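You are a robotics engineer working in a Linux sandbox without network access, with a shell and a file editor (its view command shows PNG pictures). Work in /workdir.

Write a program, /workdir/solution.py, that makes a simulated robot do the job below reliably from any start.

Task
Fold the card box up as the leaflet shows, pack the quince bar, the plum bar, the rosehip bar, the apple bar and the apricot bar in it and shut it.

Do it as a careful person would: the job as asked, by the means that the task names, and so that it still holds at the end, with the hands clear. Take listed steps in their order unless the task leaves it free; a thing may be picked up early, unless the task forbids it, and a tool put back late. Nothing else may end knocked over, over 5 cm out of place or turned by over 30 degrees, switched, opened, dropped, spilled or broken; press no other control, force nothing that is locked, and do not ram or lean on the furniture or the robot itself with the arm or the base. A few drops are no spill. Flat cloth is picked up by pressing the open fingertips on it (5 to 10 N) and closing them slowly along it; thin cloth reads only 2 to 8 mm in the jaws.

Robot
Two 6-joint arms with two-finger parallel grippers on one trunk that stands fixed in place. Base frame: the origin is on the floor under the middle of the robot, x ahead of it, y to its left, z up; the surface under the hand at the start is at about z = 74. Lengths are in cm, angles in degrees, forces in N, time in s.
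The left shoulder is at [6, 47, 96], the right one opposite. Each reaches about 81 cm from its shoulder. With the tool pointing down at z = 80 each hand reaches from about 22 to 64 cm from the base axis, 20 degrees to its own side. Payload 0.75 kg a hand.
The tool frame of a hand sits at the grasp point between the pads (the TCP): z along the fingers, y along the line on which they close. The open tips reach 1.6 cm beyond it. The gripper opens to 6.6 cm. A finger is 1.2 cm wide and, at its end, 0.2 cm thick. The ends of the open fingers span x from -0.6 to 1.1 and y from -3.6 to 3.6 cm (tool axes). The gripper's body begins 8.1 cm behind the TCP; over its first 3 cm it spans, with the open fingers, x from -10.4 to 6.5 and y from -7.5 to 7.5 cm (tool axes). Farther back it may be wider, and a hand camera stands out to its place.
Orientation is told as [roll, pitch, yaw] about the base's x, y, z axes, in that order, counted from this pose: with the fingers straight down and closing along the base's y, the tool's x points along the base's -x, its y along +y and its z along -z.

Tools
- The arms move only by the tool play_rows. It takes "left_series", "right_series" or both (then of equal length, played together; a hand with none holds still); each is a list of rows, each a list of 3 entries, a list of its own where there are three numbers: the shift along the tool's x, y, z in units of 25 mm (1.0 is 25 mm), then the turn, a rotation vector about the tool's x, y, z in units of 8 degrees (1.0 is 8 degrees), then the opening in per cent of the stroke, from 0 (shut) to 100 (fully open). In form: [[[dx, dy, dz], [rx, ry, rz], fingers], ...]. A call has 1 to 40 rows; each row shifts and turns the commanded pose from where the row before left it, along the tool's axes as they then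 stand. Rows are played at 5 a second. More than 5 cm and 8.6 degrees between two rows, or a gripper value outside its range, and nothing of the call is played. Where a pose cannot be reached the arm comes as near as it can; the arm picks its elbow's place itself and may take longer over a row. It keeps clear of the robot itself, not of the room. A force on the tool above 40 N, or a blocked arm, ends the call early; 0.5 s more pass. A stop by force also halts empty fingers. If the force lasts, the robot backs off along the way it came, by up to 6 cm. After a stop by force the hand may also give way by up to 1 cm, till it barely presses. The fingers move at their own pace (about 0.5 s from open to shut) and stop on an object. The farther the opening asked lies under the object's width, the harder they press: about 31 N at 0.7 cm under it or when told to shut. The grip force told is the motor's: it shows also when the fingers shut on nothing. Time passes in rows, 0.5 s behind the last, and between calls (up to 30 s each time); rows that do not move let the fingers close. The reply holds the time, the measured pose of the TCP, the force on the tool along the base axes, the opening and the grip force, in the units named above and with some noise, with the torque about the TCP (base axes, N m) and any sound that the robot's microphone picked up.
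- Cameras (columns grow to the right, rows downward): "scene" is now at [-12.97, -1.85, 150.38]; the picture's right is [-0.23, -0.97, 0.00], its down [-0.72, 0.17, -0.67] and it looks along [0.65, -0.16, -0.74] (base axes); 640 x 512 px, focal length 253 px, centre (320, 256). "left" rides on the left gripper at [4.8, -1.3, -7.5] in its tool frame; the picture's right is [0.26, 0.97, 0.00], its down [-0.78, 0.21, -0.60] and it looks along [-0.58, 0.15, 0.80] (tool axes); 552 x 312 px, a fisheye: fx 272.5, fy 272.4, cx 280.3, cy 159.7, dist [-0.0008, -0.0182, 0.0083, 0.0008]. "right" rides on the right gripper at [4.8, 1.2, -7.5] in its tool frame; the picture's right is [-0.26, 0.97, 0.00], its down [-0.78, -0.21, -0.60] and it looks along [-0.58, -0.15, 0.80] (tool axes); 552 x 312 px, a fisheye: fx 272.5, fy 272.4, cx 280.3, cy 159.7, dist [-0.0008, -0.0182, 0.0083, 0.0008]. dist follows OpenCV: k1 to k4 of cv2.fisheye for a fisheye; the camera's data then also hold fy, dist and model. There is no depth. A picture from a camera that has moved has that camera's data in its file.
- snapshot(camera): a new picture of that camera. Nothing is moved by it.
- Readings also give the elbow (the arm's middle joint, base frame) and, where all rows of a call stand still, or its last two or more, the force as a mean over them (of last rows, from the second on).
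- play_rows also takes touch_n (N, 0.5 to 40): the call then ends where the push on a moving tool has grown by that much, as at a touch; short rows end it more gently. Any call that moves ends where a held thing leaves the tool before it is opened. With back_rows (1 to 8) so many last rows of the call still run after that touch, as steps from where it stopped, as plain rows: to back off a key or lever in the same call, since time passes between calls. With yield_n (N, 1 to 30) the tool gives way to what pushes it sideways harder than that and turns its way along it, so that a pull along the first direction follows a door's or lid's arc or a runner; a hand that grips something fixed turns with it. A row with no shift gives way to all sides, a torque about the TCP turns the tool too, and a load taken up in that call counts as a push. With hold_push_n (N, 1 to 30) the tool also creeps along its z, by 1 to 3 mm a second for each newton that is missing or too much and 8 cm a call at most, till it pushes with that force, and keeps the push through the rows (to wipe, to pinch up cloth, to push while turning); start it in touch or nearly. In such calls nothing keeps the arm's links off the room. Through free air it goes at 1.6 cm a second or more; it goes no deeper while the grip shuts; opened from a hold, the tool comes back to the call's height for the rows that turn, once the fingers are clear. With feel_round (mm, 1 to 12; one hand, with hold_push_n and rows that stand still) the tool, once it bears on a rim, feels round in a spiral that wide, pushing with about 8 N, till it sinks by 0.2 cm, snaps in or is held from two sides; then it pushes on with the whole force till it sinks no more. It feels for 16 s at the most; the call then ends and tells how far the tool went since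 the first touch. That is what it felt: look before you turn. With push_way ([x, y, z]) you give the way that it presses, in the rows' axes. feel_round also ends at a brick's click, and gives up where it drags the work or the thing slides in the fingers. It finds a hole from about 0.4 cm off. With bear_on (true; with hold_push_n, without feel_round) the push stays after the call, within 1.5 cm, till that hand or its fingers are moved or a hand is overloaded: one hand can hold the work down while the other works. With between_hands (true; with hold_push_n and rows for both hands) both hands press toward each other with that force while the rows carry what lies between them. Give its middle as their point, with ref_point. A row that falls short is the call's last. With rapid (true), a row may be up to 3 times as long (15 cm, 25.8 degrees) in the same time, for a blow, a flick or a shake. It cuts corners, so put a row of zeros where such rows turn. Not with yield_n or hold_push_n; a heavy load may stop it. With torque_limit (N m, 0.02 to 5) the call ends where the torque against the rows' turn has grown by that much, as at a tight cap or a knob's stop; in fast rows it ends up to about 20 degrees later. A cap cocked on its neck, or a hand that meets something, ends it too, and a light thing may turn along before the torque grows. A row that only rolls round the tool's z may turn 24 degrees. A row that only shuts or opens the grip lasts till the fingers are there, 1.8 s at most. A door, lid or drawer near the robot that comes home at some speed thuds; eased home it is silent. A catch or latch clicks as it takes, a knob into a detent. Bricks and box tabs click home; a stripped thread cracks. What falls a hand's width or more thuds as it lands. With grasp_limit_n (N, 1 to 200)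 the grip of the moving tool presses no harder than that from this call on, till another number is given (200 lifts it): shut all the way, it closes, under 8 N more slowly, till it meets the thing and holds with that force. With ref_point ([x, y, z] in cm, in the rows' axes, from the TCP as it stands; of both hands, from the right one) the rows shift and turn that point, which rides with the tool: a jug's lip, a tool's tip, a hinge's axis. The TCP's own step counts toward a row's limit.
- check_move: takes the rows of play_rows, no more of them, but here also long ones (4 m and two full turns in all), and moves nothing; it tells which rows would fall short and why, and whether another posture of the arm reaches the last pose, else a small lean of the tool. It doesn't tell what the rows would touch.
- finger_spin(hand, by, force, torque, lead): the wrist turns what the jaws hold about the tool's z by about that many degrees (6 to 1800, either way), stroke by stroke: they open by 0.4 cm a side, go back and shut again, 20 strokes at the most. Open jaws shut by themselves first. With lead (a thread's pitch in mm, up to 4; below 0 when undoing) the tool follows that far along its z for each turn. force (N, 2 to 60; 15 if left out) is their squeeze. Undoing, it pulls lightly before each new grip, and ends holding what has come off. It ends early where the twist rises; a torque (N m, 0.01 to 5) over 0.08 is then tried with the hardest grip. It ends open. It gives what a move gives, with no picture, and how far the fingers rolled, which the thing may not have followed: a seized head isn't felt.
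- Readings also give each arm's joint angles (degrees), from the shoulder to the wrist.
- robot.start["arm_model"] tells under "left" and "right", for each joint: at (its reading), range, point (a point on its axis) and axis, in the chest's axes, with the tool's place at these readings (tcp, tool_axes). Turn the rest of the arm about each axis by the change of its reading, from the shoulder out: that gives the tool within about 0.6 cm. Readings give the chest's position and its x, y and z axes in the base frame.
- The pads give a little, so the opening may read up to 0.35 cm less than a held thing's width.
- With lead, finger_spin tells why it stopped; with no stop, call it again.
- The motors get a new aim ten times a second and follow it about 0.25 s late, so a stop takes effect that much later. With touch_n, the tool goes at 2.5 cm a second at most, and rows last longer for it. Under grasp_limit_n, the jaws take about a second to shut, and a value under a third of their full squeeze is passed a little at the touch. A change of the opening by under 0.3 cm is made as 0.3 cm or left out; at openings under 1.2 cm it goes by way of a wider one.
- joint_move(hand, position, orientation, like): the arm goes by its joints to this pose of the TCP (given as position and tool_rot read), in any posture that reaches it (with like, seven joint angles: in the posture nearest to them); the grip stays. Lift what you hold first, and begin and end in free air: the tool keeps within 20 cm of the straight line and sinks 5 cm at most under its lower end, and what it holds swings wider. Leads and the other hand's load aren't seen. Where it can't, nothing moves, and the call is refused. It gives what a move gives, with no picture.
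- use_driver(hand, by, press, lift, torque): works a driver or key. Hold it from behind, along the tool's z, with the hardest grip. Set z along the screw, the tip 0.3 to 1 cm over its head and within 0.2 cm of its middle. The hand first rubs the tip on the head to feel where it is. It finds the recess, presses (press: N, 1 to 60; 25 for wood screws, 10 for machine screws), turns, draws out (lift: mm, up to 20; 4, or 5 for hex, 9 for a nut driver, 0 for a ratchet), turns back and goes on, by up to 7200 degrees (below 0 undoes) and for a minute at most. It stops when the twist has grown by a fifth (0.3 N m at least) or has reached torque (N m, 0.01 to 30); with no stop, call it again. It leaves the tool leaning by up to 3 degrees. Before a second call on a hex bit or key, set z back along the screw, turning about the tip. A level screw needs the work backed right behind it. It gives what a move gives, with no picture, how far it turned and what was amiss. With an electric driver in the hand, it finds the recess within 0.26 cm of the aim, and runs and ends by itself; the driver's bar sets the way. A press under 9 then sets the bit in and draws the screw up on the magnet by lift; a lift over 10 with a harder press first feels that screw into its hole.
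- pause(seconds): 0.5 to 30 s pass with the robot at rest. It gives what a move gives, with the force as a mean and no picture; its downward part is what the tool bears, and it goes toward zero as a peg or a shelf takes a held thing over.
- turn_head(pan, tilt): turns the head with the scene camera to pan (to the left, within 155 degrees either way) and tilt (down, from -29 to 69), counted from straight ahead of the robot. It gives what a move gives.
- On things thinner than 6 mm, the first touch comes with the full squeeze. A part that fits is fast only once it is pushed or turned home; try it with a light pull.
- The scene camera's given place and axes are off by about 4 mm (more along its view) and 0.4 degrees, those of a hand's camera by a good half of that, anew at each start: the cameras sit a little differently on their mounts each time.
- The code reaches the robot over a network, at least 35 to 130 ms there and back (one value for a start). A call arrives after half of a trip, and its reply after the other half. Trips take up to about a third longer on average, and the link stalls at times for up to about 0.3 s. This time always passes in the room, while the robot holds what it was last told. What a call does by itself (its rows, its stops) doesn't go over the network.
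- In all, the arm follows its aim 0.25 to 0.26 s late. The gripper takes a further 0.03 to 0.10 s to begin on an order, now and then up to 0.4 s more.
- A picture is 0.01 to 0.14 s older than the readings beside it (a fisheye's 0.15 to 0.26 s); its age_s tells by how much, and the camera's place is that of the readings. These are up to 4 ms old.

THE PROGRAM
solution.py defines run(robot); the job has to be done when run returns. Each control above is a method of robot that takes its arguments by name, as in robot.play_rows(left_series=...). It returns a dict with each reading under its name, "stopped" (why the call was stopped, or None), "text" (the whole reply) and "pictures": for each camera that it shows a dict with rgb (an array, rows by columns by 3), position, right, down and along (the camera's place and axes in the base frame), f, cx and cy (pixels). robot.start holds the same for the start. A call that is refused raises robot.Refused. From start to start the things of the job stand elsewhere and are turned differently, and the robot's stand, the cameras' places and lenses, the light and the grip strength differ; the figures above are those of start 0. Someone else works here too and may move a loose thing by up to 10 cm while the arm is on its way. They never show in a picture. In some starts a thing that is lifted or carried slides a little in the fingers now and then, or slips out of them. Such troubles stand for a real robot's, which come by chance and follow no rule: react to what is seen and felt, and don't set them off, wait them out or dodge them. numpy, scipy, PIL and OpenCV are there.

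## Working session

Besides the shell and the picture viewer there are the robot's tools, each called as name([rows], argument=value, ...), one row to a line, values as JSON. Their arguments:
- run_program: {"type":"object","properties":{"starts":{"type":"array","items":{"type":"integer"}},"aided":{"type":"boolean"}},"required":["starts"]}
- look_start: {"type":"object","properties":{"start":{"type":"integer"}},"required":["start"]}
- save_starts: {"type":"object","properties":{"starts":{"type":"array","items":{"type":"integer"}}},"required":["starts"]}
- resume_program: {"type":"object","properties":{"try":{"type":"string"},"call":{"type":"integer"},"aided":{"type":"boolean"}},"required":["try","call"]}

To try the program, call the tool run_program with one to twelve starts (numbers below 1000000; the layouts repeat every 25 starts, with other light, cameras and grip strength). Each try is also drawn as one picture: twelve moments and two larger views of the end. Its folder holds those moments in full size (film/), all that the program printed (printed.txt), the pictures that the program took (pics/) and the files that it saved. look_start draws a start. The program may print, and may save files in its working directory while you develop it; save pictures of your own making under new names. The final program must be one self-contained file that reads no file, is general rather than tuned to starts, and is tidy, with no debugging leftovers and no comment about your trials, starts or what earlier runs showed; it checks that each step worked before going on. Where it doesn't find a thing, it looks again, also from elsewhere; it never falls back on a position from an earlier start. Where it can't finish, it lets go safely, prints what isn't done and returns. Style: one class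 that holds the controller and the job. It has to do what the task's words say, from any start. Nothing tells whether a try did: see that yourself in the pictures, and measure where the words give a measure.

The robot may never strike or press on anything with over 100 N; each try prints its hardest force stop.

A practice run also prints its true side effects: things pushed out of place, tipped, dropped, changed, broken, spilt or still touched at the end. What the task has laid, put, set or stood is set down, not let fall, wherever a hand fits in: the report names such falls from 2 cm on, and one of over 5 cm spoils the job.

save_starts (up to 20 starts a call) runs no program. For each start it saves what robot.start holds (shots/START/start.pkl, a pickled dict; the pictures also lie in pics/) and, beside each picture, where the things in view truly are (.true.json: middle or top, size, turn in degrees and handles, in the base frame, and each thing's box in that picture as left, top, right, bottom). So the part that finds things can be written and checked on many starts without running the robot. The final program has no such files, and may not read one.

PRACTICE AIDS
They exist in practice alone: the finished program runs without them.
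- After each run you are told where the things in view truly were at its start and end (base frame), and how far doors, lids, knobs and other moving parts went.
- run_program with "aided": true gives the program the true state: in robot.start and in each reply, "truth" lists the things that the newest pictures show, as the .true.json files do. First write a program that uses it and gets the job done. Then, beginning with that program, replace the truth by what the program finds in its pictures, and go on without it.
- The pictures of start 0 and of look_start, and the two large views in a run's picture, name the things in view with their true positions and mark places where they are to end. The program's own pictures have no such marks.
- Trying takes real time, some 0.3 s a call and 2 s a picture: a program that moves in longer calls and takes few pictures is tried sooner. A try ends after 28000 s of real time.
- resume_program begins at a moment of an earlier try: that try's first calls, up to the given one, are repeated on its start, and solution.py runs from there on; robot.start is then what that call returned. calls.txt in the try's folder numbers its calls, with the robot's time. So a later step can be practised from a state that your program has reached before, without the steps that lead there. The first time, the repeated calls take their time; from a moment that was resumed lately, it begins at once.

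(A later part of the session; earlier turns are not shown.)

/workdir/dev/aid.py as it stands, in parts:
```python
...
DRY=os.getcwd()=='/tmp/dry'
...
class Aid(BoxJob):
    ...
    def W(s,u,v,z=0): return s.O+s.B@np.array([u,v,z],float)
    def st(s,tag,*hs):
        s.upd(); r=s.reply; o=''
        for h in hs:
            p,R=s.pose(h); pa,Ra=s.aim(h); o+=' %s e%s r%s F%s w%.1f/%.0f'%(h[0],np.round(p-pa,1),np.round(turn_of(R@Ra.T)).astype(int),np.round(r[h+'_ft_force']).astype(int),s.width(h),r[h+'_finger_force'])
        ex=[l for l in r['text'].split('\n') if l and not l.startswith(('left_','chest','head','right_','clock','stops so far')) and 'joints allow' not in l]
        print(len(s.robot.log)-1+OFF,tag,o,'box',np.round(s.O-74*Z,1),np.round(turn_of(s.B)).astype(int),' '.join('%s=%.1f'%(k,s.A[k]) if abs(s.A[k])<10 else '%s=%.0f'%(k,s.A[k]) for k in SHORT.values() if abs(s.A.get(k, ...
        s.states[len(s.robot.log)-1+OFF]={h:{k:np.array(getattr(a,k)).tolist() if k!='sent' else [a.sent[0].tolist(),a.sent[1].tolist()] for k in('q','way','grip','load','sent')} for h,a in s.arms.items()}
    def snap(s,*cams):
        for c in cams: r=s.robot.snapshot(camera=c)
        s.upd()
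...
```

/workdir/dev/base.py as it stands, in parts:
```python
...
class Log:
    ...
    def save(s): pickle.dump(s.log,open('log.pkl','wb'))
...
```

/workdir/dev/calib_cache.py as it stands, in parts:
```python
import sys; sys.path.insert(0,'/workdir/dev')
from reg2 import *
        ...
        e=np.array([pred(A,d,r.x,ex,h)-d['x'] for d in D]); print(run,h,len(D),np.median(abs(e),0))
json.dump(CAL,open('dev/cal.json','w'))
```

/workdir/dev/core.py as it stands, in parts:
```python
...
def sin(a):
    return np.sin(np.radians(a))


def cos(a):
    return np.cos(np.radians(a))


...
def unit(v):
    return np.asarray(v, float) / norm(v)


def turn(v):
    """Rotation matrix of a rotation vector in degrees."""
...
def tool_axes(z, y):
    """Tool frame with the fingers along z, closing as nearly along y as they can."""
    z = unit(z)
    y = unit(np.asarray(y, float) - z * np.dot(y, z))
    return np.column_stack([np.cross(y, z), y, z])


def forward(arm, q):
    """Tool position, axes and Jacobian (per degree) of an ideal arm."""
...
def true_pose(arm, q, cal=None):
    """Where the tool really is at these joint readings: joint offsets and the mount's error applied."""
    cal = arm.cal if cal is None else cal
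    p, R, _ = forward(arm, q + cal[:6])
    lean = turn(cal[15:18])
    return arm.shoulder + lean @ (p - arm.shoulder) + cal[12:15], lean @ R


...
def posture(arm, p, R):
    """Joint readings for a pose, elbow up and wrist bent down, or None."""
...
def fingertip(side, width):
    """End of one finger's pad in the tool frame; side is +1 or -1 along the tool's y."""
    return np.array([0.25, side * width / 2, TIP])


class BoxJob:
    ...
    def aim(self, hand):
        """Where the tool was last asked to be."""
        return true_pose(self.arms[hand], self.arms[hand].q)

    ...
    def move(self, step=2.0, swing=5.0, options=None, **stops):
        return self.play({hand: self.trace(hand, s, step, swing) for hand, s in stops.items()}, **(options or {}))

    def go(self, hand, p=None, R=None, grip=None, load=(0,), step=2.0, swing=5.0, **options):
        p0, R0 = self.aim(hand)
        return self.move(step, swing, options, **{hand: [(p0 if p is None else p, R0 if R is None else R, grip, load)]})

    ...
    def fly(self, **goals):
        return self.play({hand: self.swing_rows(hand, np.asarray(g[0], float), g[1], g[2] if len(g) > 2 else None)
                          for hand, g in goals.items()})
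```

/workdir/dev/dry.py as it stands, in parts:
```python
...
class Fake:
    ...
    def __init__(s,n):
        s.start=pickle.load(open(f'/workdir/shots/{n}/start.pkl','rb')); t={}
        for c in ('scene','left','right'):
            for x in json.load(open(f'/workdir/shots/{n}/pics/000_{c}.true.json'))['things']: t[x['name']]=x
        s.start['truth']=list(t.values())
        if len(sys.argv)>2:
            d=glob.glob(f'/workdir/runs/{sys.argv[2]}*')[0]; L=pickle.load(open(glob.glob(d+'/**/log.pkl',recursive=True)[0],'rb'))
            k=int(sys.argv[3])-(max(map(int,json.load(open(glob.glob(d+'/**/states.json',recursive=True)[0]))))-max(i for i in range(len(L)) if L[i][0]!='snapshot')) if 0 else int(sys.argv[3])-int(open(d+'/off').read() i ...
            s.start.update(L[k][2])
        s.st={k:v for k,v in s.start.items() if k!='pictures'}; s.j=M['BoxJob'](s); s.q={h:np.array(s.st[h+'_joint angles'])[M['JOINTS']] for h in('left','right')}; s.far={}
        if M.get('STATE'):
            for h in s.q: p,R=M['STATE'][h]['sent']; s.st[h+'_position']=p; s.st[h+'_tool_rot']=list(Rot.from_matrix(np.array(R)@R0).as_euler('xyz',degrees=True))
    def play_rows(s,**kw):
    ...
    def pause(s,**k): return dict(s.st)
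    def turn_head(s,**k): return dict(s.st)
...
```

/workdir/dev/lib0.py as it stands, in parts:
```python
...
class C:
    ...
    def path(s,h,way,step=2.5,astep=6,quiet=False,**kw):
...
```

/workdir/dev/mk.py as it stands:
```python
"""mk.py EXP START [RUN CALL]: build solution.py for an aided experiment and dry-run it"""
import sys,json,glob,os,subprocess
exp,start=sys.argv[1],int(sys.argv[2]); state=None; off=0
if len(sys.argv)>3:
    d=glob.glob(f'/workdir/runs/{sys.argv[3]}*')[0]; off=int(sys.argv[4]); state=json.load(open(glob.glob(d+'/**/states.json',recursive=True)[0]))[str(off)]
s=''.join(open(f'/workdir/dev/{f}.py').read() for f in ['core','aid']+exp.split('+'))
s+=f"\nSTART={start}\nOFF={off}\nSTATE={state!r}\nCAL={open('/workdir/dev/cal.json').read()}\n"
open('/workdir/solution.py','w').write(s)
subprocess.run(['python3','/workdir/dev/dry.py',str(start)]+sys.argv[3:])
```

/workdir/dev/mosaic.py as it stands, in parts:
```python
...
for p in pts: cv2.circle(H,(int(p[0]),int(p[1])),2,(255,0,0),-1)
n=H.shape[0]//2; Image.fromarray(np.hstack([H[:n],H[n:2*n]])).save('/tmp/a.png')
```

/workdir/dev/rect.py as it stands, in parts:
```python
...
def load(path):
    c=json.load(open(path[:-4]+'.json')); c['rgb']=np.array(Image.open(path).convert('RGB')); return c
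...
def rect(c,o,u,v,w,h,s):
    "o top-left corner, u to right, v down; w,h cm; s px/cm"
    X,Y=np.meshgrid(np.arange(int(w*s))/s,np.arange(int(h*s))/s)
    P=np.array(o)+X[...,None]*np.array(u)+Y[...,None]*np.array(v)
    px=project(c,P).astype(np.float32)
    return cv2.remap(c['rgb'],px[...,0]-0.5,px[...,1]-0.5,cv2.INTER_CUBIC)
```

run_program(starts=[13])

```text
start 13: the program crashed; ended at 7 s after 3 calls; force stops 0; side effects: none; picture: runs/035_start13/film.png
truly, at the start (base frame, cm): card box middle [39.9, -11.9, 74.1], turned -167.0 degrees; quince bar middle [30.2, 12.1, 74.9], turned -94.0 degrees; card box inside top [40.0, -12.0, 74.3], turned -167.0 degrees; plum bar middle [52.4, 24.4, 74.9], turned -158.0 degrees; rosehip bar middle [45.9, 14.6, 74.9], turned -54.0 degrees; apple bar middle [32.7, 23.3, 74.9], turned -172.0 degrees; apricot bar middle [59.1, -1.7, 74.9], turned -130.0 degrees; card box right front ear middle [26.3, -2.9, 74.1], turned to 0.0 degrees (shut 90.0, open 0.0); card box front wall middle [37.2, -0.5, 74.1], turned to -0.0 degrees (shut 90.0, open 0.0); card box wall top middle [36.7, 1.9, 74.1], turned to 0.0 degrees (shut 90.0, open 0.0); card box right side middle [29.0, -14.5, 74.1], turned to 0.0 degrees (shut 90.0, open 0.0); card box inner wall middle [36.1, 4.1, 74.1], turned to 0.0 degrees (shut 90.0, open 0.0); card box left front ear middle [48.1, 2.3, 74.1], turned to 0.0 degrees (shut 90.0, open 0.0); card box right back ear middle [31.7, -25.8, 74.1], turned to 0.0 degrees (shut 90.0, open 0.0); card box left side middle [50.8, -9.3, 74.1], turned to 0.0 degrees (shut 90.0, open 0.0); card box back wall middle [42.6, -23.3, 74.1], turned to -0.0 degrees (shut 90.0, open 0.0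)
truly, at the end (base frame, cm): card box middle [39.9, -11.9, 74.1], turned -167.0 degrees; quince bar middle [30.2, 12.1, 74.9], turned -94.0 degrees; card box inside top [40.0, -12.0, 74.3], turned -167.0 degrees; plum bar middle [52.4, 24.4, 74.9], turned -158.0 degrees; rosehip bar middle [45.9, 14.6, 74.9], turned -54.0 degrees; apple bar middle [32.7, 23.3, 74.9], turned -172.0 degrees; apricot bar middle [59.1, -1.7, 74.9], turned -130.0 degrees; card box right side middle [29.0, -14.5, 74.1], turned to 0.0 degrees (shut 90.0, open 0.0); card box inner wall middle [36.1, 4.1, 74.1], turned to 0.0 degrees (shut 90.0, open 0.0); card box back wall middle [42.6, -23.3, 74.1], turned to -0.0 degrees (shut 90.0, open 0.0); card box wall top middle [36.7, 1.9, 74.1], turned to 0.0 degrees (shut 90.0, open 0.0); card box right back ear middle [31.7, -25.8, 74.1], turned to 0.0 degrees (shut 90.0, open 0.0); card box front wall middle [37.2, -0.5, 74.1], turned to -0.0 degrees (shut 90.0, open 0.0); card box right front ear middle [26.3, -2.9, 74.1], turned to 0.0 degrees (shut 90.0, open 0.0); card box left side middle [50.8, -9.3, 74.1], turned to 0.0 degrees (shut 90.0, open 0.0); card box left front ear middle [48.1, 2.3, 74.1], turned to 0.0 degrees (shut 90.0, open 0.0)
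truly, parts that move: card box right front ear turns from 90 (shut) to 0 (open) degrees: 0 at the start, 0 to 0 on the way, 0 at the end; card box front wall turns from 90 (shut) to 0 (open) degrees: -0 at the start, -0 to -0 on the way, -0 at the end; card box wall top turns from 90 (shut) to 0 (open) degrees: 0 at the start, 0 to 0 on the way, 0 at the end; card box right side turns from 90 (shut) to 0 (open) degrees: 0 at the start, 0 to 0 on the way, 0 at the end; card box inner wall turns from 90 (shut) to 0 (open) degrees: 0 at the start, 0 to 0 on the way, 0 at the end; card box left front ear turns from 90 (shut) to 0 (open) degrees: 0 at the start, 0 to 0 on the way, 0 at the end; card box right back ear turns from 90 (shut) to 0 (open) degrees: 0 at the start, 0 to 0 on the way, 0 at the end; card box left side turns from 90 (shut) to 0 (open) degrees: 0 at the start, 0 to 0 on the way, 0 at the end
Traceback (most recent call last):
  File "solution.py", line 287, in run
    try: main(j)
         ~~~~^^^
  File "solution.py", line 295, in main
    j.fly(right=(T,turn([0,0,a])@TOOL_DOWN,g)); j.go('right'); j.st('pose','right','left'); j.snap('left')
                                                               ~~~~^^^^^^^^^^^^^^^^^^^^^^^
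  File "solution.py", line 276, in st
    print(len(s.robot.log)-1+OFF,tag,o,'box',np.round(s.O-74*Z,1),np.round(turn_of(s.B)).astype(int),' '.join('%s=%.1f'%(k,s.A[k]) if abs(s.A[k])<10 else '%s=%.0f'%(k,s.A[k]) for k in SHORT.values() if abs(s.A.get(k,0))>.25),*ex)
                                                      ^^^
AttributeError: 'Aid' object has no attribute 'O'
```

run_program(starts=[13], aided=true)

```text
start 13: the program ran to its end; ended at 20 s after 13 calls; force stops 0; side effects: none; picture: runs/036_start13/film.png
truly, at the start (base frame, cm): card box middle [39.9, -11.9, 74.1], turned -167.0 degrees; quince bar middle [30.2, 12.1, 74.9], turned -94.0 degrees; card box inside top [40.0, -12.0, 74.3], turned -167.0 degrees; plum bar middle [52.4, 24.4, 74.9], turned -158.0 degrees; rosehip bar middle [45.9, 14.6, 74.9], turned -54.0 degrees; apple bar middle [32.7, 23.3, 74.9], turned -172.0 degrees; apricot bar middle [59.1, -1.7, 74.9], turned -130.0 degrees; card box right front ear middle [26.3, -2.9, 74.1], turned to 0.0 degrees (shut 90.0, open 0.0); card box front wall middle [37.2, -0.5, 74.1], turned to -0.0 degrees (shut 90.0, open 0.0); card box wall top middle [36.7, 1.9, 74.1], turned to 0.0 degrees (shut 90.0, open 0.0); card box right side middle [29.0, -14.5, 74.1], turned to 0.0 degrees (shut 90.0, open 0.0); card box inner wall middle [36.1, 4.1, 74.1], turned to 0.0 degrees (shut 90.0, open 0.0); card box left front ear middle [48.1, 2.3, 74.1], turned to 0.0 degrees (shut 90.0, open 0.0); card box right back ear middle [31.7, -25.8, 74.1], turned to 0.0 degrees (shut 90.0, open 0.0); card box left side middle [50.8, -9.3, 74.1], turned to 0.0 degrees (shut 90.0, open 0.0); card box back wall middle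 [42.6, -23.3, 74.1], turned to -0.0 degrees (shut 90.0, open 0.0)
truly, at the end (base frame, cm): card box middle [39.9, -11.9, 74.1], turned -167.0 degrees; quince bar middle [30.2, 12.1, 74.9], turned -94.0 degrees; card box inside top [40.0, -12.0, 74.3], turned -167.0 degrees; rosehip bar middle [45.9, 14.6, 74.9], turned -54.0 degrees; apple bar middle [32.7, 23.3, 74.9], turned -172.0 degrees; apricot bar middle [59.1, -1.7, 74.9], turned -130.0 degrees; card box right side middle [29.0, -14.5, 74.1], turned to 0.0 degrees (shut 90.0, open 0.0); card box inner wall middle [36.1, 4.1, 74.1], turned to 0.0 degrees (shut 90.0, open 0.0); card box back wall middle [42.6, -23.3, 74.1], turned to -0.0 degrees (shut 90.0, open 0.0); card box wall top middle [36.7, 1.9, 74.1], turned to 0.0 degrees (shut 90.0, open 0.0); card box front wall middle [37.2, -0.5, 74.1], turned to -0.0 degrees (shut 90.0, open 0.0); card box right back ear middle [31.7, -25.8, 74.1], turned to 0.0 degrees (shut 90.0, open 0.0); card box right front ear middle [26.3, -2.9, 74.1], turned to 0.0 degrees (shut 90.0, open 0.0); card box left side middle [50.8, -9.3, 74.1], turned to 0.0 degrees (shut 90.0, open 0.0); card box left front ear middle [48.1, 2.3, 74.1], turned to 0.0 degrees (shut 90.0, open 0.0); card box left back ear middle [53.5, -20.6, 74.1], turned to 0.0 degrees (shut 90.0, open 0.0)
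truly, parts that move: card box right front ear turns from 90 (shut) to 0 (open) degrees: 0 at the start, 0 to 0 on the way, 0 at the end; card box front wall turns from 90 (shut) to 0 (open) degrees: -0 at the start, -0 to -0 on the way, -0 at the end; card box wall top turns from 90 (shut) to 0 (open) degrees: 0 at the start, 0 to 0 on the way, 0 at the end; card box right side turns from 90 (shut) to 0 (open) degrees: 0 at the start, 0 to 0 on the way, 0 at the end; card box inner wall turns from 90 (shut) to 0 (open) degrees: 0 at the start, 0 to 0 on the way, 0 at the end; card box left front ear turns from 90 (shut) to 0 (open) degrees: 0 at the start, 0 to 0 on the way, 0 at the end; card box right back ear turns from 90 (shut) to 0 (open) degrees: 0 at the start, 0 to 0 on the way, 0 at the end; card box left side turns from 90 (shut) to 0 (open) degrees: 0 at the start, 0 to 0 on the way, 0 at the end
3 pose  r e[0.1 0.3 0.3] r[1 0 0] F[-6 -8  1] w6.6/0 l e[-0.1 -0.  -0.1] r[0 1 0] F[2 0 3] w6.6/0 box [ 39.9 -11.9   0. ] [ 0  0 13] 
P [[36.09422487197793, -13.744180293365783, 84.25856562917505], [[-0.9999973972240033, -0.0022585278803631532, -0.000323414644716414], [-0.0022622287584143277, 0.9999261487220603, 0.011940662582633856], [0.0002964224407786917, 0.011941363141674028, -0.9999286554450046]], [34.498100710622914, 18.817327655929194, 116.02943894066561, 78.19600941016074, 37.319314577672436, -114.1685652339571]]
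6 pose  r e[0.1 0.4 0.2] r[1 0 0] F[-5 -5  1] w6.6/0 l e[-0.1 -0.  -0.2] r[0 1 0] F[1 0 3] w6.6/0 box [ 39.9 -11.9   0. ] [ 0  0 13] 
P [[36.13442637744215, -13.60880377308543, 84.19215080501336], [[0.0017714976534258025, -0.9999926345975892, 0.003404782905914177], [-0.999942034556555, -0.0017352277826351884, 0.010626218115574317], [-0.01062023177530946, -0.0034234098666196433, -0.9999377435330281]], [34.57952894277449, 18.839772838573147, 116.13515318055394, 78.23614763124004, 37.21769744436985, -114.1585346229722]]
9 pose  r e[0.1 0.5 0.2] r[1 0 0] F[-3 -3  0] w0.0/25 l e[-0.2  0.  -0.3] r[0 1 0] F[1 0 3] w6.6/0 box [ 39.9 -11.9   0. ] [ 0  0 13] 
P [[36.0615663542993, -13.502748265749002, 84.20695108869825], [[-0.9999998648546996, -0.0004538653571757466, -0.00025356817598181443], [-0.0004573336734837445, 0.9999039842897578, 0.013849658745957264], [0.0002472579491397679, 0.013849772839506379, -0.9999040567253444]], [34.568820463986846, 18.870899232448995, 116.27071629811248, 78.37733639298524, 37.282399432233255, -114.37668254985566]]
12 pose  r e[0.2 0.5 0.2] r[1 0 0] F[-3 -3  1] w0.0/24 l e[-0.1  0.1 -0.3] r[0 0 0] F[ 4 -3  2] w6.6/0 box [ 39.9 -11.9   0. ] [ 0  0 13] 
P [[36.151504937822395, -13.497311359242513, 84.20162037535736], [[-0.001627192697398911, -0.9999856336561089, 0.005107320757092662], [-0.9998957922501165, 0.001700264833569848, 0.014335750416621702], [-0.0143442282621783, -0.00508346150629918, -0.9998841940618308]], [34.58666753405522, 18.886601493486133, 116.26300905671769, 78.26437759807106, 36.95981266466545, -114.40930523226767]]
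```

```bash
cd /workdir; cat > /tmp/g.py <<'E'
import sys,glob,json,pickle,numpy as np,cv2
sys.path.insert(0,'/workdir/dev'); from rect import *; import core as K
from types import SimpleNamespace as NS
d='runs/036_start13'; L=pickle.load(open(d+'/log.pkl','rb')); j=K.BoxJob(NS(start=L[0][2])); cal=json.load(open('dev/cal.json'))['13']; a=j.arms['left']; a.cal=np.array(cal['left'])
Ps=[json.loads(l[2:]) for l in open(d+'/printed.txt') if l.startswith('P ')]; ims=[]
for f,(p,R,q) in zip(sorted(glob.glob(d+'/pics/*left.png'))[1:],Ps):
    c=load(f); p=np.array(p);R=np.array(R);q=np.array(q); p0,R0,_=K.forward(a,q); p1,R1=K.true_pose(a,q)
    c['position']=p1+R1@(R0.T@(np.array(c['position'])-p0)+a.cal[6:9])
    for k in('right','down','along'): c[k]=R1@K.turn(a.cal[9:12])@R0.T@np.array(c[k])
    u=R[:,0] if abs(R[0,0])>.5 else R[:,1]; s=16
    im=rect(c,p-13*u-20*R[:,2],u,R[:,2],26,23,s); im=(255*(im/255.)**.55).astype(np.uint8)
    for k in range(-12,13,2): cv2.line(im,((k+13)*s,0),((k+13)*s,23*s),(0,255,0) if k==0 else (0,120,0),1) if k%4==0 else 0
    for k in range(-20,3,4): cv2.line(im,(0,(k+20)*s),(26*s,(k+20)*s),(0,255,0) if k==0 else (0,120,0),1)
    cv2.putText(im,'+x ->' if abs(R[0,0])>.5 else '+y ->',(5,15),0,.5,(255,0,0)); ims.append(im); print(R.T@(c['position']-p))
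Image.fromarray(np.vstack([np.hstack(ims[:2]),np.hstack(ims[2:])])).save('/tmp/a.png')
E
python3 /tmp/g.py
```

```text
[ 1.27214375 32.22732119 -4.83259012]
[-32.09457309   1.36894814  -4.86903575]
[ 1.40898178 32.01091427 -4.69663182]
[-32.04167565   1.5159385   -4.62522597]
```

View /tmp/a.png

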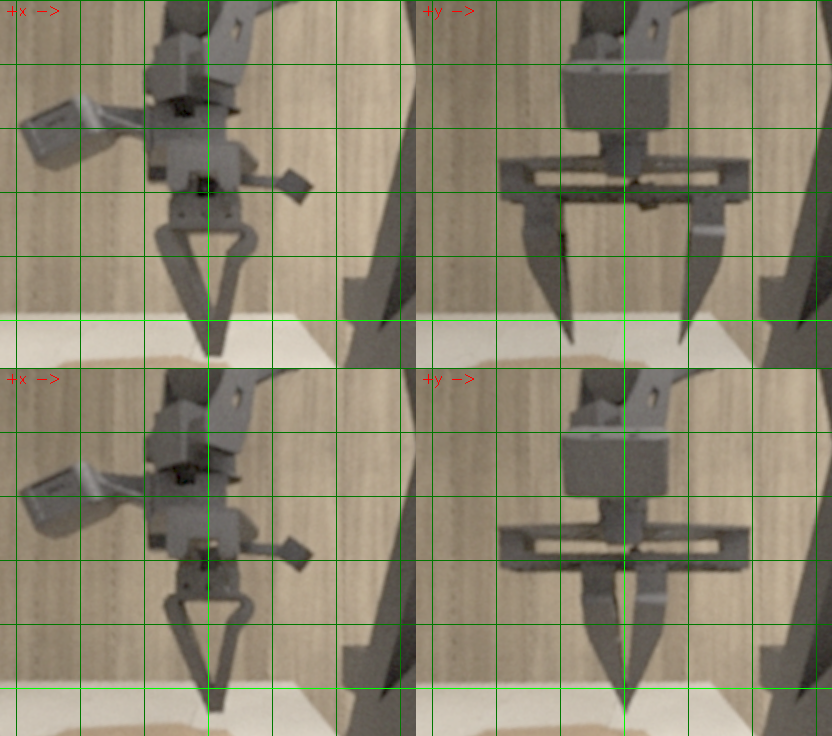

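```bash
cd /workdir
cat > dev/ops.py <<'E'

def lean(j,h,P,tilt,y=None):
    d=unit(np.r_[(P-j.arms[h].shoulder)[:2],0]); return tool_axes(d*sin(tilt)-Z*cos(tilt),np.cross(Z,d) if y is None else y)
def hold(j,h,P,N=15,tilt=10):
    R=lean(j,h,P,tilt); p=P-R@fingertip(0,0)
    j.fly(**{h:(p+5*Z,R,0)}); j.move(1.,**{h:[(p+.5*Z,R),(p,R),(p,R),(p,R,0,-N*Z)]}); j.st('hold',h)
def flat(j):
    yaw=np.degrees(np.arctan2(j.B[1,0]-j.B[0,1],j.B[0,0]+j.B[1,1])); return np.r_[j.O[:2],74.],turn([0,0,yaw])
def wedge(j,u=2.,e=42,rise=1.2,push=7):
    h='left'; O,B=flat(j); v=B@Y; R=tool_axes(-v*cos(e)-Z*sin(e),-Z); E=O+B@[u,18.25,0]
    at=lambda a,z,w=6.6:E+v*a+Z*z-R@fingertip(1,w)
    j.fly(left=(at(1.5,6),R,100)); j.go(h,at(1.2,.8))
    j.move(.25,left=[(at(1.0,.2),R,100,-2*Z),(at(0,.2),R,100,-2*Z-2*v),(at(0,.2),R,100,-push*v-Z)]); j.st('push',h)
    j.move(.25,left=[(at(0,.2),R,100,-push*v),(at(0,rise),R,100,-push*v+Z),(at(.2,rise),R,100),(at(.9,rise),R,100),(at(.7,.2),R,100,-3*Z),(at(0,.2),R,100,-3*Z-3*v),(at(-.7,.2),R,100,-3*Z-7*v)]); j.st('under',h)
    j.move(.3,left=[(at(-1.,.3),R,100,-5*v),(at(-3.5,1.8),R,100,-4*v+2*Z)]); j.st('in',h)
    j.move(.4,left=[(at(-3.5,1.8,.3),R,0)]); j.go(h); j.st('pinch',h)
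def clear(j,h,dz=8):
    p,R=j.aim(h); j.go(h,p+dz*Z)
def carry(j,c,yaw):
    O,B=flat(j); p,R=j.aim('left'); O1=np.r_[c,74.]; D=turn([0,0,yaw])@B.T
    j.move(1.5,4,left=[(p+Z,R),(O1+D@(p-O)+Z,D@R),(O1+D@(p-O),D@R)]); j.st('carried','left')
def pinch_pose(H,d0,th,gap,beta,flip,w=.3,up=Z):
    "tool pose with the outer fingertip's pad on the panel's outer face"
    d=d0*cos(th)+up*sin(th); n=up*cos(th)-d0*sin(th); t=np.cross(d0,up)
    R=tool_axes(-d*cos(beta)+t*sin(beta),n*flip); return H+d*gap-n*.15-R@fingertip(-flip,w),R
def side(j,sg,s=0,beta=0,flip=1,th0=48,th1=120,gap=.9,lift=5.5):
    h='right'; O,B=flat(j); d0=B@X*sg; pl,Rl=j.aim('left'); H=O+B@[9.15*sg,s,.15]
    p,R=pinch_pose(H,d0,th0,gap,beta,flip,6.6)
    j.fly(right=(p+d0*6+8*Z,R,100),left=(pl+lift*Z,turn(B@X*-12)@Rl)); j.st('ramp','left')
    j.move(1.,right=[(p+d0*6+.3*Z,R),(p+.3*Z,R)]); j.st('insert',h); j.snap('right')
    j.move(.5,left=[(pl,Rl)],right=[(p+.3*Z,R)]); j.st('lower','left',h)
    j.move(.4,right=[(*pinch_pose(H+.2*Z,d0,th0,gap,beta,flip),0)]); j.go(h); j.st('close','left',h)
    for a,b in((th0,90),(90,th1)):
        j.move(right=[(*pinch_pose(H+.2*Z,d0,t,gap,beta,flip),0) for t in np.linspace(a,b,int((b-a)/4)+1)[1:]]); j.st('fold%d'%b,'left',h)
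    j.snap('scene')
    j.move(right=[(*pinch_pose(H+.2*Z,d0,t,gap,beta,flip),0) for t in np.linspace(th1,90,8)[1:]]); j.go(h,grip=40); clear(j,h); j.st('free','left',h)
E
cat > dev/f3.py <<'E'
def main(j):
    j.robot.turn_head(pan=-15,tilt=52); j.snap('scene')
    hold(j,'right',j.W(1,0,.3)); wedge(j,u=1); clear(j,'right'); j.st('handle','left'); j.snap('left','scene')
    carry(j,(44,-20),0); j.snap('scene')
    if DRY: j.O=np.array([44,-20,74.]); j.B=np.eye(3); j.upd=lambda:0
    side(j,-1,flip=1); j.snap('scene')
E
python3 dev/mk.py ops+f3 13; sed -i 's/flip=1); j.snap/flip=-1); j.snap/' dev/f3.py;  python3 dev/mk.py ops+f3 13
```

```text
 box [ 44. -20.   0.] [0 0 0] 
20 lower  l e[-0.1 -0.3 -0.1] r[0 0 0] F[ 0 -1  0] w0.3/0 r e[ 0.3  0.3 -0.1] r[0 0 0] F[0 0 0] w6.6/0 box [ 44. -20.   0.] [0 0 0] 
22 close  l e[-0.1 -0.3 -0.1] r[0 0 0] F[ 0 -1  0] w0.3/0 r e[-0.3 -0.4 -0.4] r[-1  0  0] F[0 0 0] w0.3/0 box [ 44. -20.   0.] [0 0 0] 

  File "/workdir/solution.py", line 287, in run
  File "/workdir/solution.py", line 330, in main
  File "/workdir/solution.py", line 322, in side
  File "/workdir/solution.py", line 213, in move
  File "/workdir/solution.py", line 177, in trace
    raise Failed(f"the {hand} hand cannot reach {np.round(p, 1)}")
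<run_path>.Failed: the right hand cannot reach [ 34.  -20.2  76.7]
dry ok 15 lines {'right': 55.1, 'rightq5': 25, 'left': 53.9, 'leftq5': 23}
```

run_program(starts=[13], aided=true)

```text
start 13: the program ran to its end; ended at 51 s after 29 calls; force stops 0; side effects: lt box inner is still touched; picture: runs/037_start13/film.png
truly, at the start (base frame, cm): card box middle [39.9, -11.9, 74.1], turned -167.0 degrees; quince bar middle [30.2, 12.1, 74.9], turned -94.0 degrees; card box inside top [40.0, -12.0, 74.3], turned -167.0 degrees; plum bar middle [52.4, 24.4, 74.9], turned -158.0 degrees; rosehip bar middle [45.9, 14.6, 74.9], turned -54.0 degrees; apple bar middle [32.7, 23.3, 74.9], turned -172.0 degrees; apricot bar middle [59.1, -1.7, 74.9], turned -130.0 degrees; card box right front ear middle [26.3, -2.9, 74.1], turned to 0.0 degrees (shut 90.0, open 0.0); card box front wall middle [37.2, -0.5, 74.1], turned to -0.0 degrees (shut 90.0, open 0.0); card box wall top middle [36.7, 1.9, 74.1], turned to 0.0 degrees (shut 90.0, open 0.0); card box right side middle [29.0, -14.5, 74.1], turned to 0.0 degrees (shut 90.0, open 0.0); card box inner wall middle [36.1, 4.1, 74.1], turned to 0.0 degrees (shut 90.0, open 0.0); card box left front ear middle [48.1, 2.3, 74.1], turned to 0.0 degrees (shut 90.0, open 0.0); card box right back ear middle [31.7, -25.8, 74.1], turned to 0.0 degrees (shut 90.0, open 0.0); card box left side middle [50.8, -9.3, 74.1], turned to 0.0 degrees (shut 90.0, open 0.0); card box back wall middle [42.6, -23.3, 74.1], turned to -0.0 degrees (shut 90.0, open 0.0)
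truly, at the end (base frame, cm): card box middle [44.8, -20.0, 74.2], turned -179.0 degrees; quince bar middle [30.2, 12.1, 74.9], turned -94.0 degrees; card box inside top [44.8, -20.2, 74.3], turned -179.0 degrees; plum bar middle [52.4, 24.4, 74.9], turned -158.0 degrees; rosehip bar middle [45.9, 14.6, 74.9], turned -54.0 degrees; apple bar middle [32.7, 23.3, 74.9], turned -172.0 degrees; apricot bar middle [59.1, -1.7, 74.9], turned -130.0 degrees; card box inner wall middle [44.6, -4.4, 77.2], turned to 13.1 degrees (shut 90.0, open 0.0); card box wall top middle [44.6, -6.2, 75.7], turned to 9.4 degrees (shut 90.0, open 0.0); card box front wall middle [44.6, -8.4, 74.9], turned to 18.6 degrees (shut 90.0, open 0.0); card box right side middle [34.4, -20.2, 75.8], turned to 53.3 degrees (shut 90.0, open 0.0); card box left front ear middle [55.8, -8.0, 74.3], turned to 1.4 degrees (shut 90.0, open 0.0); card box right front ear middle [34.0, -8.3, 75.7], turned to -6.7 degrees (shut 90.0, open 0.0); card box right back ear middle [34.6, -31.8, 75.8], turned to 1.3 degrees (shut 90.0, open 0.0); card box left side middle [56.0, -19.9, 74.2], turned to 1.1 degrees (shut 90.0, open 0.0); card box back wall middle [45.0, -31.7, 74.2], turned to 0.1 degrees (shut 90.0, open 0.0)
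truly, parts that move: card box right front ear turns from 90 (shut) to 0 (open) degrees: 0 at the start, -20.3 to 0 on the way, -6.7 at the end; card box front wall turns from 90 (shut) to 0 (open) degrees: -0 at the start, -0 to 21.5 on the way, 18.6 at the end; card box wall top turns from 90 (shut) to 0 (open) degrees: 0 at the start, 0 to 14.2 on the way, 9.4 at the end; card box right side turns from 90 (shut) to 0 (open) degrees: 0 at the start, 0 to 106.2 on the way, 53.3 at the end; card box inner wall turns from 90 (shut) to 0 (open) degrees: 0 at the start, 0 to 17.4 on the way, 13.1 at the end; card box left front ear turns from 90 (shut) to 0 (open) degrees: 0 at the start, 0 to 1.5 on the way, 1.4 at the end; card box right back ear turns from 90 (shut) to 0 (open) degrees: 0 at the start, 0 to 1.4 on the way, 1.3 at the end; card box left side turns from 90 (shut) to 0 (open) degrees: 0 at the start, 0 to 1.1 on the way, 1.1 at the end
4 hold  r e[-0.2  0.1  0.1] r[0 0 0] F[ 5  4 18] w0.0/24 box [ 39.9 -11.9   0. ] [ 0  0 13] 
7 push  l e[ 0.1 -0.2 -0.1] r[0 0 0] F[-6 13  8] w6.6/0 box [ 39.9 -11.9   0. ] [ 0  0 13] 
8 under  l e[-0.5 -0.8 -0. ] r[ 0  0 -1] F[-6  9  5] w6.6/0 box [ 39.9 -12.    0. ] [ 0  0 13] F=4.9 T=2.2 I=1.7
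9 in  l e[-0.2 -0.6  0.2] r[-1  0  0] F[-8 12  2] w6.6/0 box [ 39.9 -12.    0. ] [ 0  0 13] F=22 T=7.6 I=5.6
11 pinch  l e[-0.2 -0.7  0.3] r[0 0 0] F[ 3 -8  1] w0.2/33 box [ 39.9 -12.    0. ] [ 0  0 13] F=21 T=9.0 I=10
12 handle  l e[-0.3 -0.4  0.1] r[0 0 0] F[ 0 -3  3] w0.2/33 box [ 39.9 -11.9   0.1] [ 0  0 13] F=19 T=10 I=12
15 carried  l e[ 0.2 -0.2  0.2] r[0 0 0] F[-10   8   8] w0.2/33 box [ 44.8 -19.7   0.1] [0 0 1] RB=1.4 F=20 T=10 I=11
17 ramp  l e[-0.3 -0.1 -0.9] r[1 1 0] F[ 11 -10  -7] w0.2/33 box [ 44.  -19.6   3. ] [9 0 0] RB=1.4 F=15 T=3.1 I=3.0 B=3.3
18 insert  r e[-0.2  0.5  0.1] r[1 0 0] F[-8 -6  4] w6.6/0 box [ 45.5 -19.    3.3] [8 1 2] RB=1.4 F=15 T=3.2 I=3.3 B=2.2
20 lower  l e[0.9 0.1 0.4] r[0 0 1] F[-10  10   7] w0.2/33 r e[0.1 0.3 0.1] r[1 0 0] F[-6 -6  3] w6.6/0 box [ 46.  -19.6   2.9] [-11   1   3] R=5.2 LF=1.5 RB=1.4 F=20 T=14 I=17 B=-1.8
22 close  l e[ 0.5 -0.2  0.2] r[0 0 1] F[-7  7  6] w0.2/33 r e[0.1 0.1 0.2] r[1 0 1] F[1 1 4] w0.7/8 box [ 45.3 -19.9   0.3] [0 2 2] R=33 L=0.9 LF=1.4 RB=1.3 F=16 T=10 I=14 B=0.4
23 fold90  l e[ 0.5 -0.2  0.1] r[0 0 1] F[-5  6  5] w0.2/33 r e[0.  0.4 0.2] r[1 0 1] F[-8 -6  2] w0.6/7 box [ 45.3 -19.8   0.2] [0 1 2] R=76 L=1.1 RF=-12 LF=1.4 RB=1.3 F=18 T=9.7 I=14
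24 fold120  l e[ 0.5 -0.2  0.1] r[0 0 1] F[-4  5  5] w0.2/33 r e[0.2 0.4 0.3] r[ 1 -1  0] F[-10  -5   4] w0.6/7 box [ 45.2 -19.8   0.1] [0 0 1] R=106 L=1.1 RF=-20 LF=1.4 RB=1.3 F=19 T=9.5 I=13
28 free  l e[ 0.3 -0.4  0.1] r[0 0 0] F[0 1 4] w0.2/33 r e[0.  0.2 0.2] r[0 0 0] F[ 0 -1 -6] w2.7/0 box [ 44.8 -20.    0.1] [0 0 1] R=53 L=1.1 RF=-6.7 LF=1.4 RB=1.3 F=18 T=9.4 I=13
```

```bash
cd /workdir; python3 - <<'E'
import pickle
L=pickle.load(open('runs/037_start13/log.pkl','rb'))
for i in range(20,29):
    n,kw,r=L[i]; print(i,n,[round(x[2]) for x in kw.get('right_series',[])],r.get('clock'),r.get('right_gripper_width'),r.get('right_finger_force'),r.get('right_ft_torque'))
E
cat > dev/f4.py <<'E'
def main(j):
    h='right'; H=np.array([44.8-9.15,-19.7,74.35]); B=turn([0,0,1]); d0=-B@X; j.snap('scene')
    th=[120]
    def to(t1,g=0):
        j.move(right=[(*pinch_pose(H,d0,t,.9,0,-1),g) for t in np.linspace(th[0],t1,int(abs(t1-th[0])/5)+2)[1:]]); th[0]=t1
    def wait(s): j.reply=j.robot.pause(seconds=s)
    def test(t0,t1):
        j.st('max',h); print(j.reply['right_ft_torque']); to(t0); j.go(h,grip=60); j.st('rest',h); wait(3); j.st('rest3'); j.go(h,grip=0); j.go(h); to(t1)
    wait(5); test(70,120); wait(20); test(80,120); wait(30); test(85,135); test(90,135); wait(10); test(90,120)
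E
python3 dev/mk.py ops+f4 13 037 24
```

```text
20 play_rows [100, 100, 100, 100, 100, 100, 100, 100, 100, 100, 100] 37.5 6.6 0.4 [-0.01, -0.19, -0.19]
21 play_rows [89, 78, 67, 56, 44, 33, 22, 11, 0] 39.9 0.67 7.7 [-0.13, -0.11, 0.01]
22 play_rows [0] 40.7 0.67 7.7 [-0.14, -0.11, 0.07]
23 play_rows [0, 0, 0, 0, 0, 0, 0, 0, 0, 0] 43.3 0.64 6.8 [0.1, -0.32, 0.02]
24 play_rows [0, 0, 0, 0, 0, 0, 0] 45.3 0.64 6.9 [-0.17, -0.39, -0.09]
25 snapshot [] None None None None
26 play_rows [0, 0, 0, 0, 0, 0, 0] 47.9 0.18 33.4 [-0.23, 0.02, -0.09]
27 play_rows [40] 49.4 2.69 0.1 [0.05, -0.14, -0.04]
28 play_rows [40, 40, 40, 40] 50.8 2.69 0.1 [0.09, -0.04, 0.1]
dry ok 21 lines {'right': 53.9, 'rightq5': 25}
```

resume_program(try="037_start13", call=24, aided=true)

```text
start 13: the program ran to its end; ended at 173 s after 35 calls; force stops 0; side effects: lt box inner is still touched; lt box right side is still touched; picture: runs/038_start13/film.png
truly, at the start (base frame, cm): card box middle [39.9, -11.9, 74.1], turned -167.0 degrees; quince bar middle [30.2, 12.1, 74.9], turned -94.0 degrees; card box inside top [40.0, -12.0, 74.3], turned -167.0 degrees; plum bar middle [52.4, 24.4, 74.9], turned -158.0 degrees; rosehip bar middle [45.9, 14.6, 74.9], turned -54.0 degrees; apple bar middle [32.7, 23.3, 74.9], turned -172.0 degrees; apricot bar middle [59.1, -1.7, 74.9], turned -130.0 degrees; card box right front ear middle [26.3, -2.9, 74.1], turned to 0.0 degrees (shut 90.0, open 0.0); card box front wall middle [37.2, -0.5, 74.1], turned to -0.0 degrees (shut 90.0, open 0.0); card box wall top middle [36.7, 1.9, 74.1], turned to 0.0 degrees (shut 90.0, open 0.0); card box right side middle [29.0, -14.5, 74.1], turned to 0.0 degrees (shut 90.0,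 open 0.0); card box inner wall middle [36.1, 4.1, 74.1], turned to 0.0 degrees (shut 90.0, open 0.0); card box left front ear middle [48.1, 2.3, 74.1], turned to 0.0 degrees (shut 90.0, open 0.0); card box right back ear middle [31.7, -25.8, 74.1], turned to 0.0 degrees (shut 90.0, open 0.0); card box left side middle [50.8, -9.3, 74.1], turned to 0.0 degrees (shut 90.0, open 0.0); card box back wall middle [42.6, -23.3, 74.1], turned to -0.0 degrees (shut 90.0, open 0.0)
truly, at the end (base frame, cm): card box middle [44.7, -20.1, 74.2], turned -179.0 degrees; quince bar middle [30.2, 12.1, 74.9], turned -94.0 degrees; card box inside top [44.7, -20.3, 74.3], turned -179.0 degrees; plum bar middle [52.4, 24.4, 74.9], turned -158.0 degrees; rosehip bar middle [45.9, 14.6, 74.9], turned -54.0 degrees; apple bar middle [32.7, 23.3, 74.9], turned -172.0 degrees; apricot bar middle [59.1, -1.7, 74.9], turned -130.0 degrees; card box inner wall middle [44.5, -4.4, 76.9], turned to 14.6 degrees (shut 90.0, open 0.0); card box right side middle [36.6, -20.2, 76.0], turned to 119.3 degrees (shut 90.0, open 0.0); card box wall top middle [44.5, -6.2, 75.5], turned to 10.2 degrees (shut 90.0, open 0.0); card box front wall middle [44.5, -8.5, 74.7], turned to 16.3 degrees (shut 90.0, open 0.0); card box right front ear middle [35.7, -8.5, 76.3], turned to -19.3 degrees (shut 90.0, open 0.0); card box left front ear middle [55.7, -8.1, 74.2], turned to 1.3 degrees (shut 90.0, open 0.0); card box right back ear middle [36.7, -31.9, 75.9], turned to 0.0 degrees (shut 90.0, open 0.0); card box back wall middle [44.9, -31.8, 74.2], turned to -0.0 degrees (shut 90.0, open 0.0); card box left side middle [55.9, -19.9, 74.2], turned to 1.1 degrees (shut 90.0, open 0.0)
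truly, parts that move: card box right front ear turns from 90 (shut) to 0 (open) degrees: 0 at the start, -20.7 to 0 on the way, -19.3 at the end; card box front wall turns from 90 (shut) to 0 (open) degrees: -0 at the start, -0 to 21.5 on the way, 16.3 at the end; card box wall top turns from 90 (shut) to 0 (open) degrees: 0 at the start, 0 to 14.2 on the way, 10.2 at the end; card box right side turns from 90 (shut) to 0 (open) degrees: 0 at the start, 0 to 133.9 on the way, 119.3 at the end; card box inner wall turns from 90 (shut) to 0 (open) degrees: 0 at the start, 0 to 17.4 on the way, 14.6 at the end; card box left front ear turns from 90 (shut) to 0 (open) degrees: 0 at the start, 0 to 1.5 on the way, 1.3 at the end; card box right back ear turns from 90 (shut) to 0 (open) degrees: 0 at the start, 0 to 1.4 on the way, 0 at the end; card box left side turns from 90 (shut) to 0 (open) degrees: 0 at the start, 0 to 1.1 on the way, 1.1 at the end
26 max  r e[0.2 0.4 0.2] r[1 0 0] F[-8 -5  4] w0.6/5 box [ 45.2 -19.8   0.1] [0 0 1] R=107 L=1.1 RF=-20 LF=1.4 RB=1.3 F=19 T=9.5 I=13
[-0.06, -0.3, -0.13]
28 rest  r e[-0.1  0.1  0.1] r[0 0 0] F[ 0 -1  1] w4.0/0 box [ 44.7 -20.    0.1] [0 0 1] R=62 L=1.1 RF=-8.7 LF=1.4 RB=1.3 F=18 T=9.7 I=14
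29 rest3  box [ 44.7 -20.    0. ] [0 0 1] R=62 L=1.1 RF=-8.7 LF=1.4 RB=1.3 F=18 T=9.7 I=14
33 max  r e[0.3 0.2 0.1] r[1 0 0] F[-5 -3  2] w0.2/33 box [ 45.  -20.    0.1] [0 0 1] R=119 L=1.1 RF=-20 LF=1.3 RB=1.3 F=18 T=9.7 I=14
[-0.13, -0.23, -0.12]
35 rest  r e[-0.   0.1  0.1] r[1 0 0] F[-1 -1  1] w4.0/0 box [ 44.8 -20.    0. ] [0 0 1] R=70 L=1.1 RF=-11 LF=1.3 RB=1.3 F=17 T=9.9 I=14
36 rest3  box [ 44.8 -20.    0. ] [0 0 1] R=70 L=1.1 RF=-11 LF=1.3 RB=1.3 F=17 T=9.9 I=14
40 max  r e[0.3 0.2 0.1] r[1 0 0] F[-3 -2  2] w0.2/33 box [ 44.9 -20.    0. ] [0 0 1] R=119 L=1.1 RF=-20 LF=1.3 RB=1.3 F=17 T=10 I=14
[-0.05, -0.22, -0.13]
42 rest  r e[-0.   0.2  0.2] r[1 0 0] F[-2 -1  0] w4.0/0 box [ 44.8 -20.1   0. ] [0 0 1] R=70 L=1.1 RF=-10 LF=1.3 RB=1.3 F=17 T=10 I=14
43 rest3  box [ 44.8 -20.1   0. ] [0 0 1] R=70 L=1.1 RF=-10 LF=1.3 RB=1.3 F=17 T=10 I=14
46 max  r e[0.3 0.2 0.1] r[0 0 0] F[-12  -7   6] w0.2/33 box [ 44.8 -20.1   0.1] [0 0 1] R=134 L=1.1 RF=-20 LF=1.3 F=17 T=10 I=14
[-0.11, -0.32, -0.22]
48 rest  r e[-0.   0.2  0.2] r[1 0 0] F[-1 -1  0] w4.0/0 box [ 44.7 -20.1   0.1] [0 0 1] R=73 L=1.1 RF=-11 LF=1.3 F=16 T=10 I=14
49 rest3  box [ 44.7 -20.1   0.1] [0 0 1] R=73 L=1.1 RF=-11 LF=1.3 F=16 T=10 I=14
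53 max  r e[0.3 0.2 0.1] r[1 0 0] F[-8 -4  5] w0.2/33 box [ 44.8 -20.1   0. ] [0 0 1] R=134 L=1.1 RF=-20 LF=1.3 F=16 T=10 I=14
[-0.15, -0.23, -0.14]
55 rest  r e[-0.1  0.1  0.2] r[1 0 0] F[-2 -1  1] w4.0/0 box [ 44.7 -20.1   0. ] [0 0 1] R=78 L=1.1 RF=-13 LF=1.3 F=16 T=10 I=14
56 rest3  box [ 44.7 -20.1   0. ] [0 0 1] R=78 L=1.1 RF=-13 LF=1.3 F=16 T=10 I=14
```

```bash
cd /workdir
cat > dev/f5.py <<'E'
def main(j):
    h='right'; j.snap('scene'); O,B=flat(j); H=O+B@[-9.15,0,.15]; d0=-B@X
    R=tool_axes(-Z,B@X); R=R if posture(j.arms[h],H,R) is not None and abs(posture(j.arms[h],H,R)[5]-j.arms[h].q[5])<90 else R@turn([0,0,180])
    def at(t,r=3.2,off=.35): return H+(d0*cos(t)+Z*sin(t))*r-(Z*cos(t)-d0*sin(t))*off-R@fingertip(0,0)
    def wait(s): j.reply=j.robot.pause(seconds=s)
    j.fly(right=(at(45)+d0*2+5*Z,R,0)); j.go(h,at(45)+d0*2+.5*Z)
    t0=45
    for t1,w in((150,1),(150,6),(165,6),(178,6)):
        j.move(1,right=[(at(t),R) for t in np.linspace(t0,t1,10)]); j.st('max','left',h); wait(w); j.st('held')
        t0=75; j.move(1,right=[(at(t),R) for t in np.linspace(t1,t0,8)]+[(at(t0)+d0,R)]); j.st('rest',h)
    wait(30); j.st('30s'); j.snap('scene',h)
    clear(j,h,4); j.go(h,at(150)+4*Z); j.go(h,at(150)+.5*Z); f=lambda t:at(t,3.2,-.35)
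    for t1 in(60,30,5):
        j.move(1,right=[(f(t),R) for t in np.linspace(110,t1,10)]); j.st('min',h); wait(8)
        j.move(1,right=[(f(t),R) for t in np.linspace(t1,125,10)]); j.st('rest',h)
E
python3 dev/mk.py ops+f5 13 037 28
```

```text
dry ok 20 lines {'right': 42.9, 'rightq5': 38}
```

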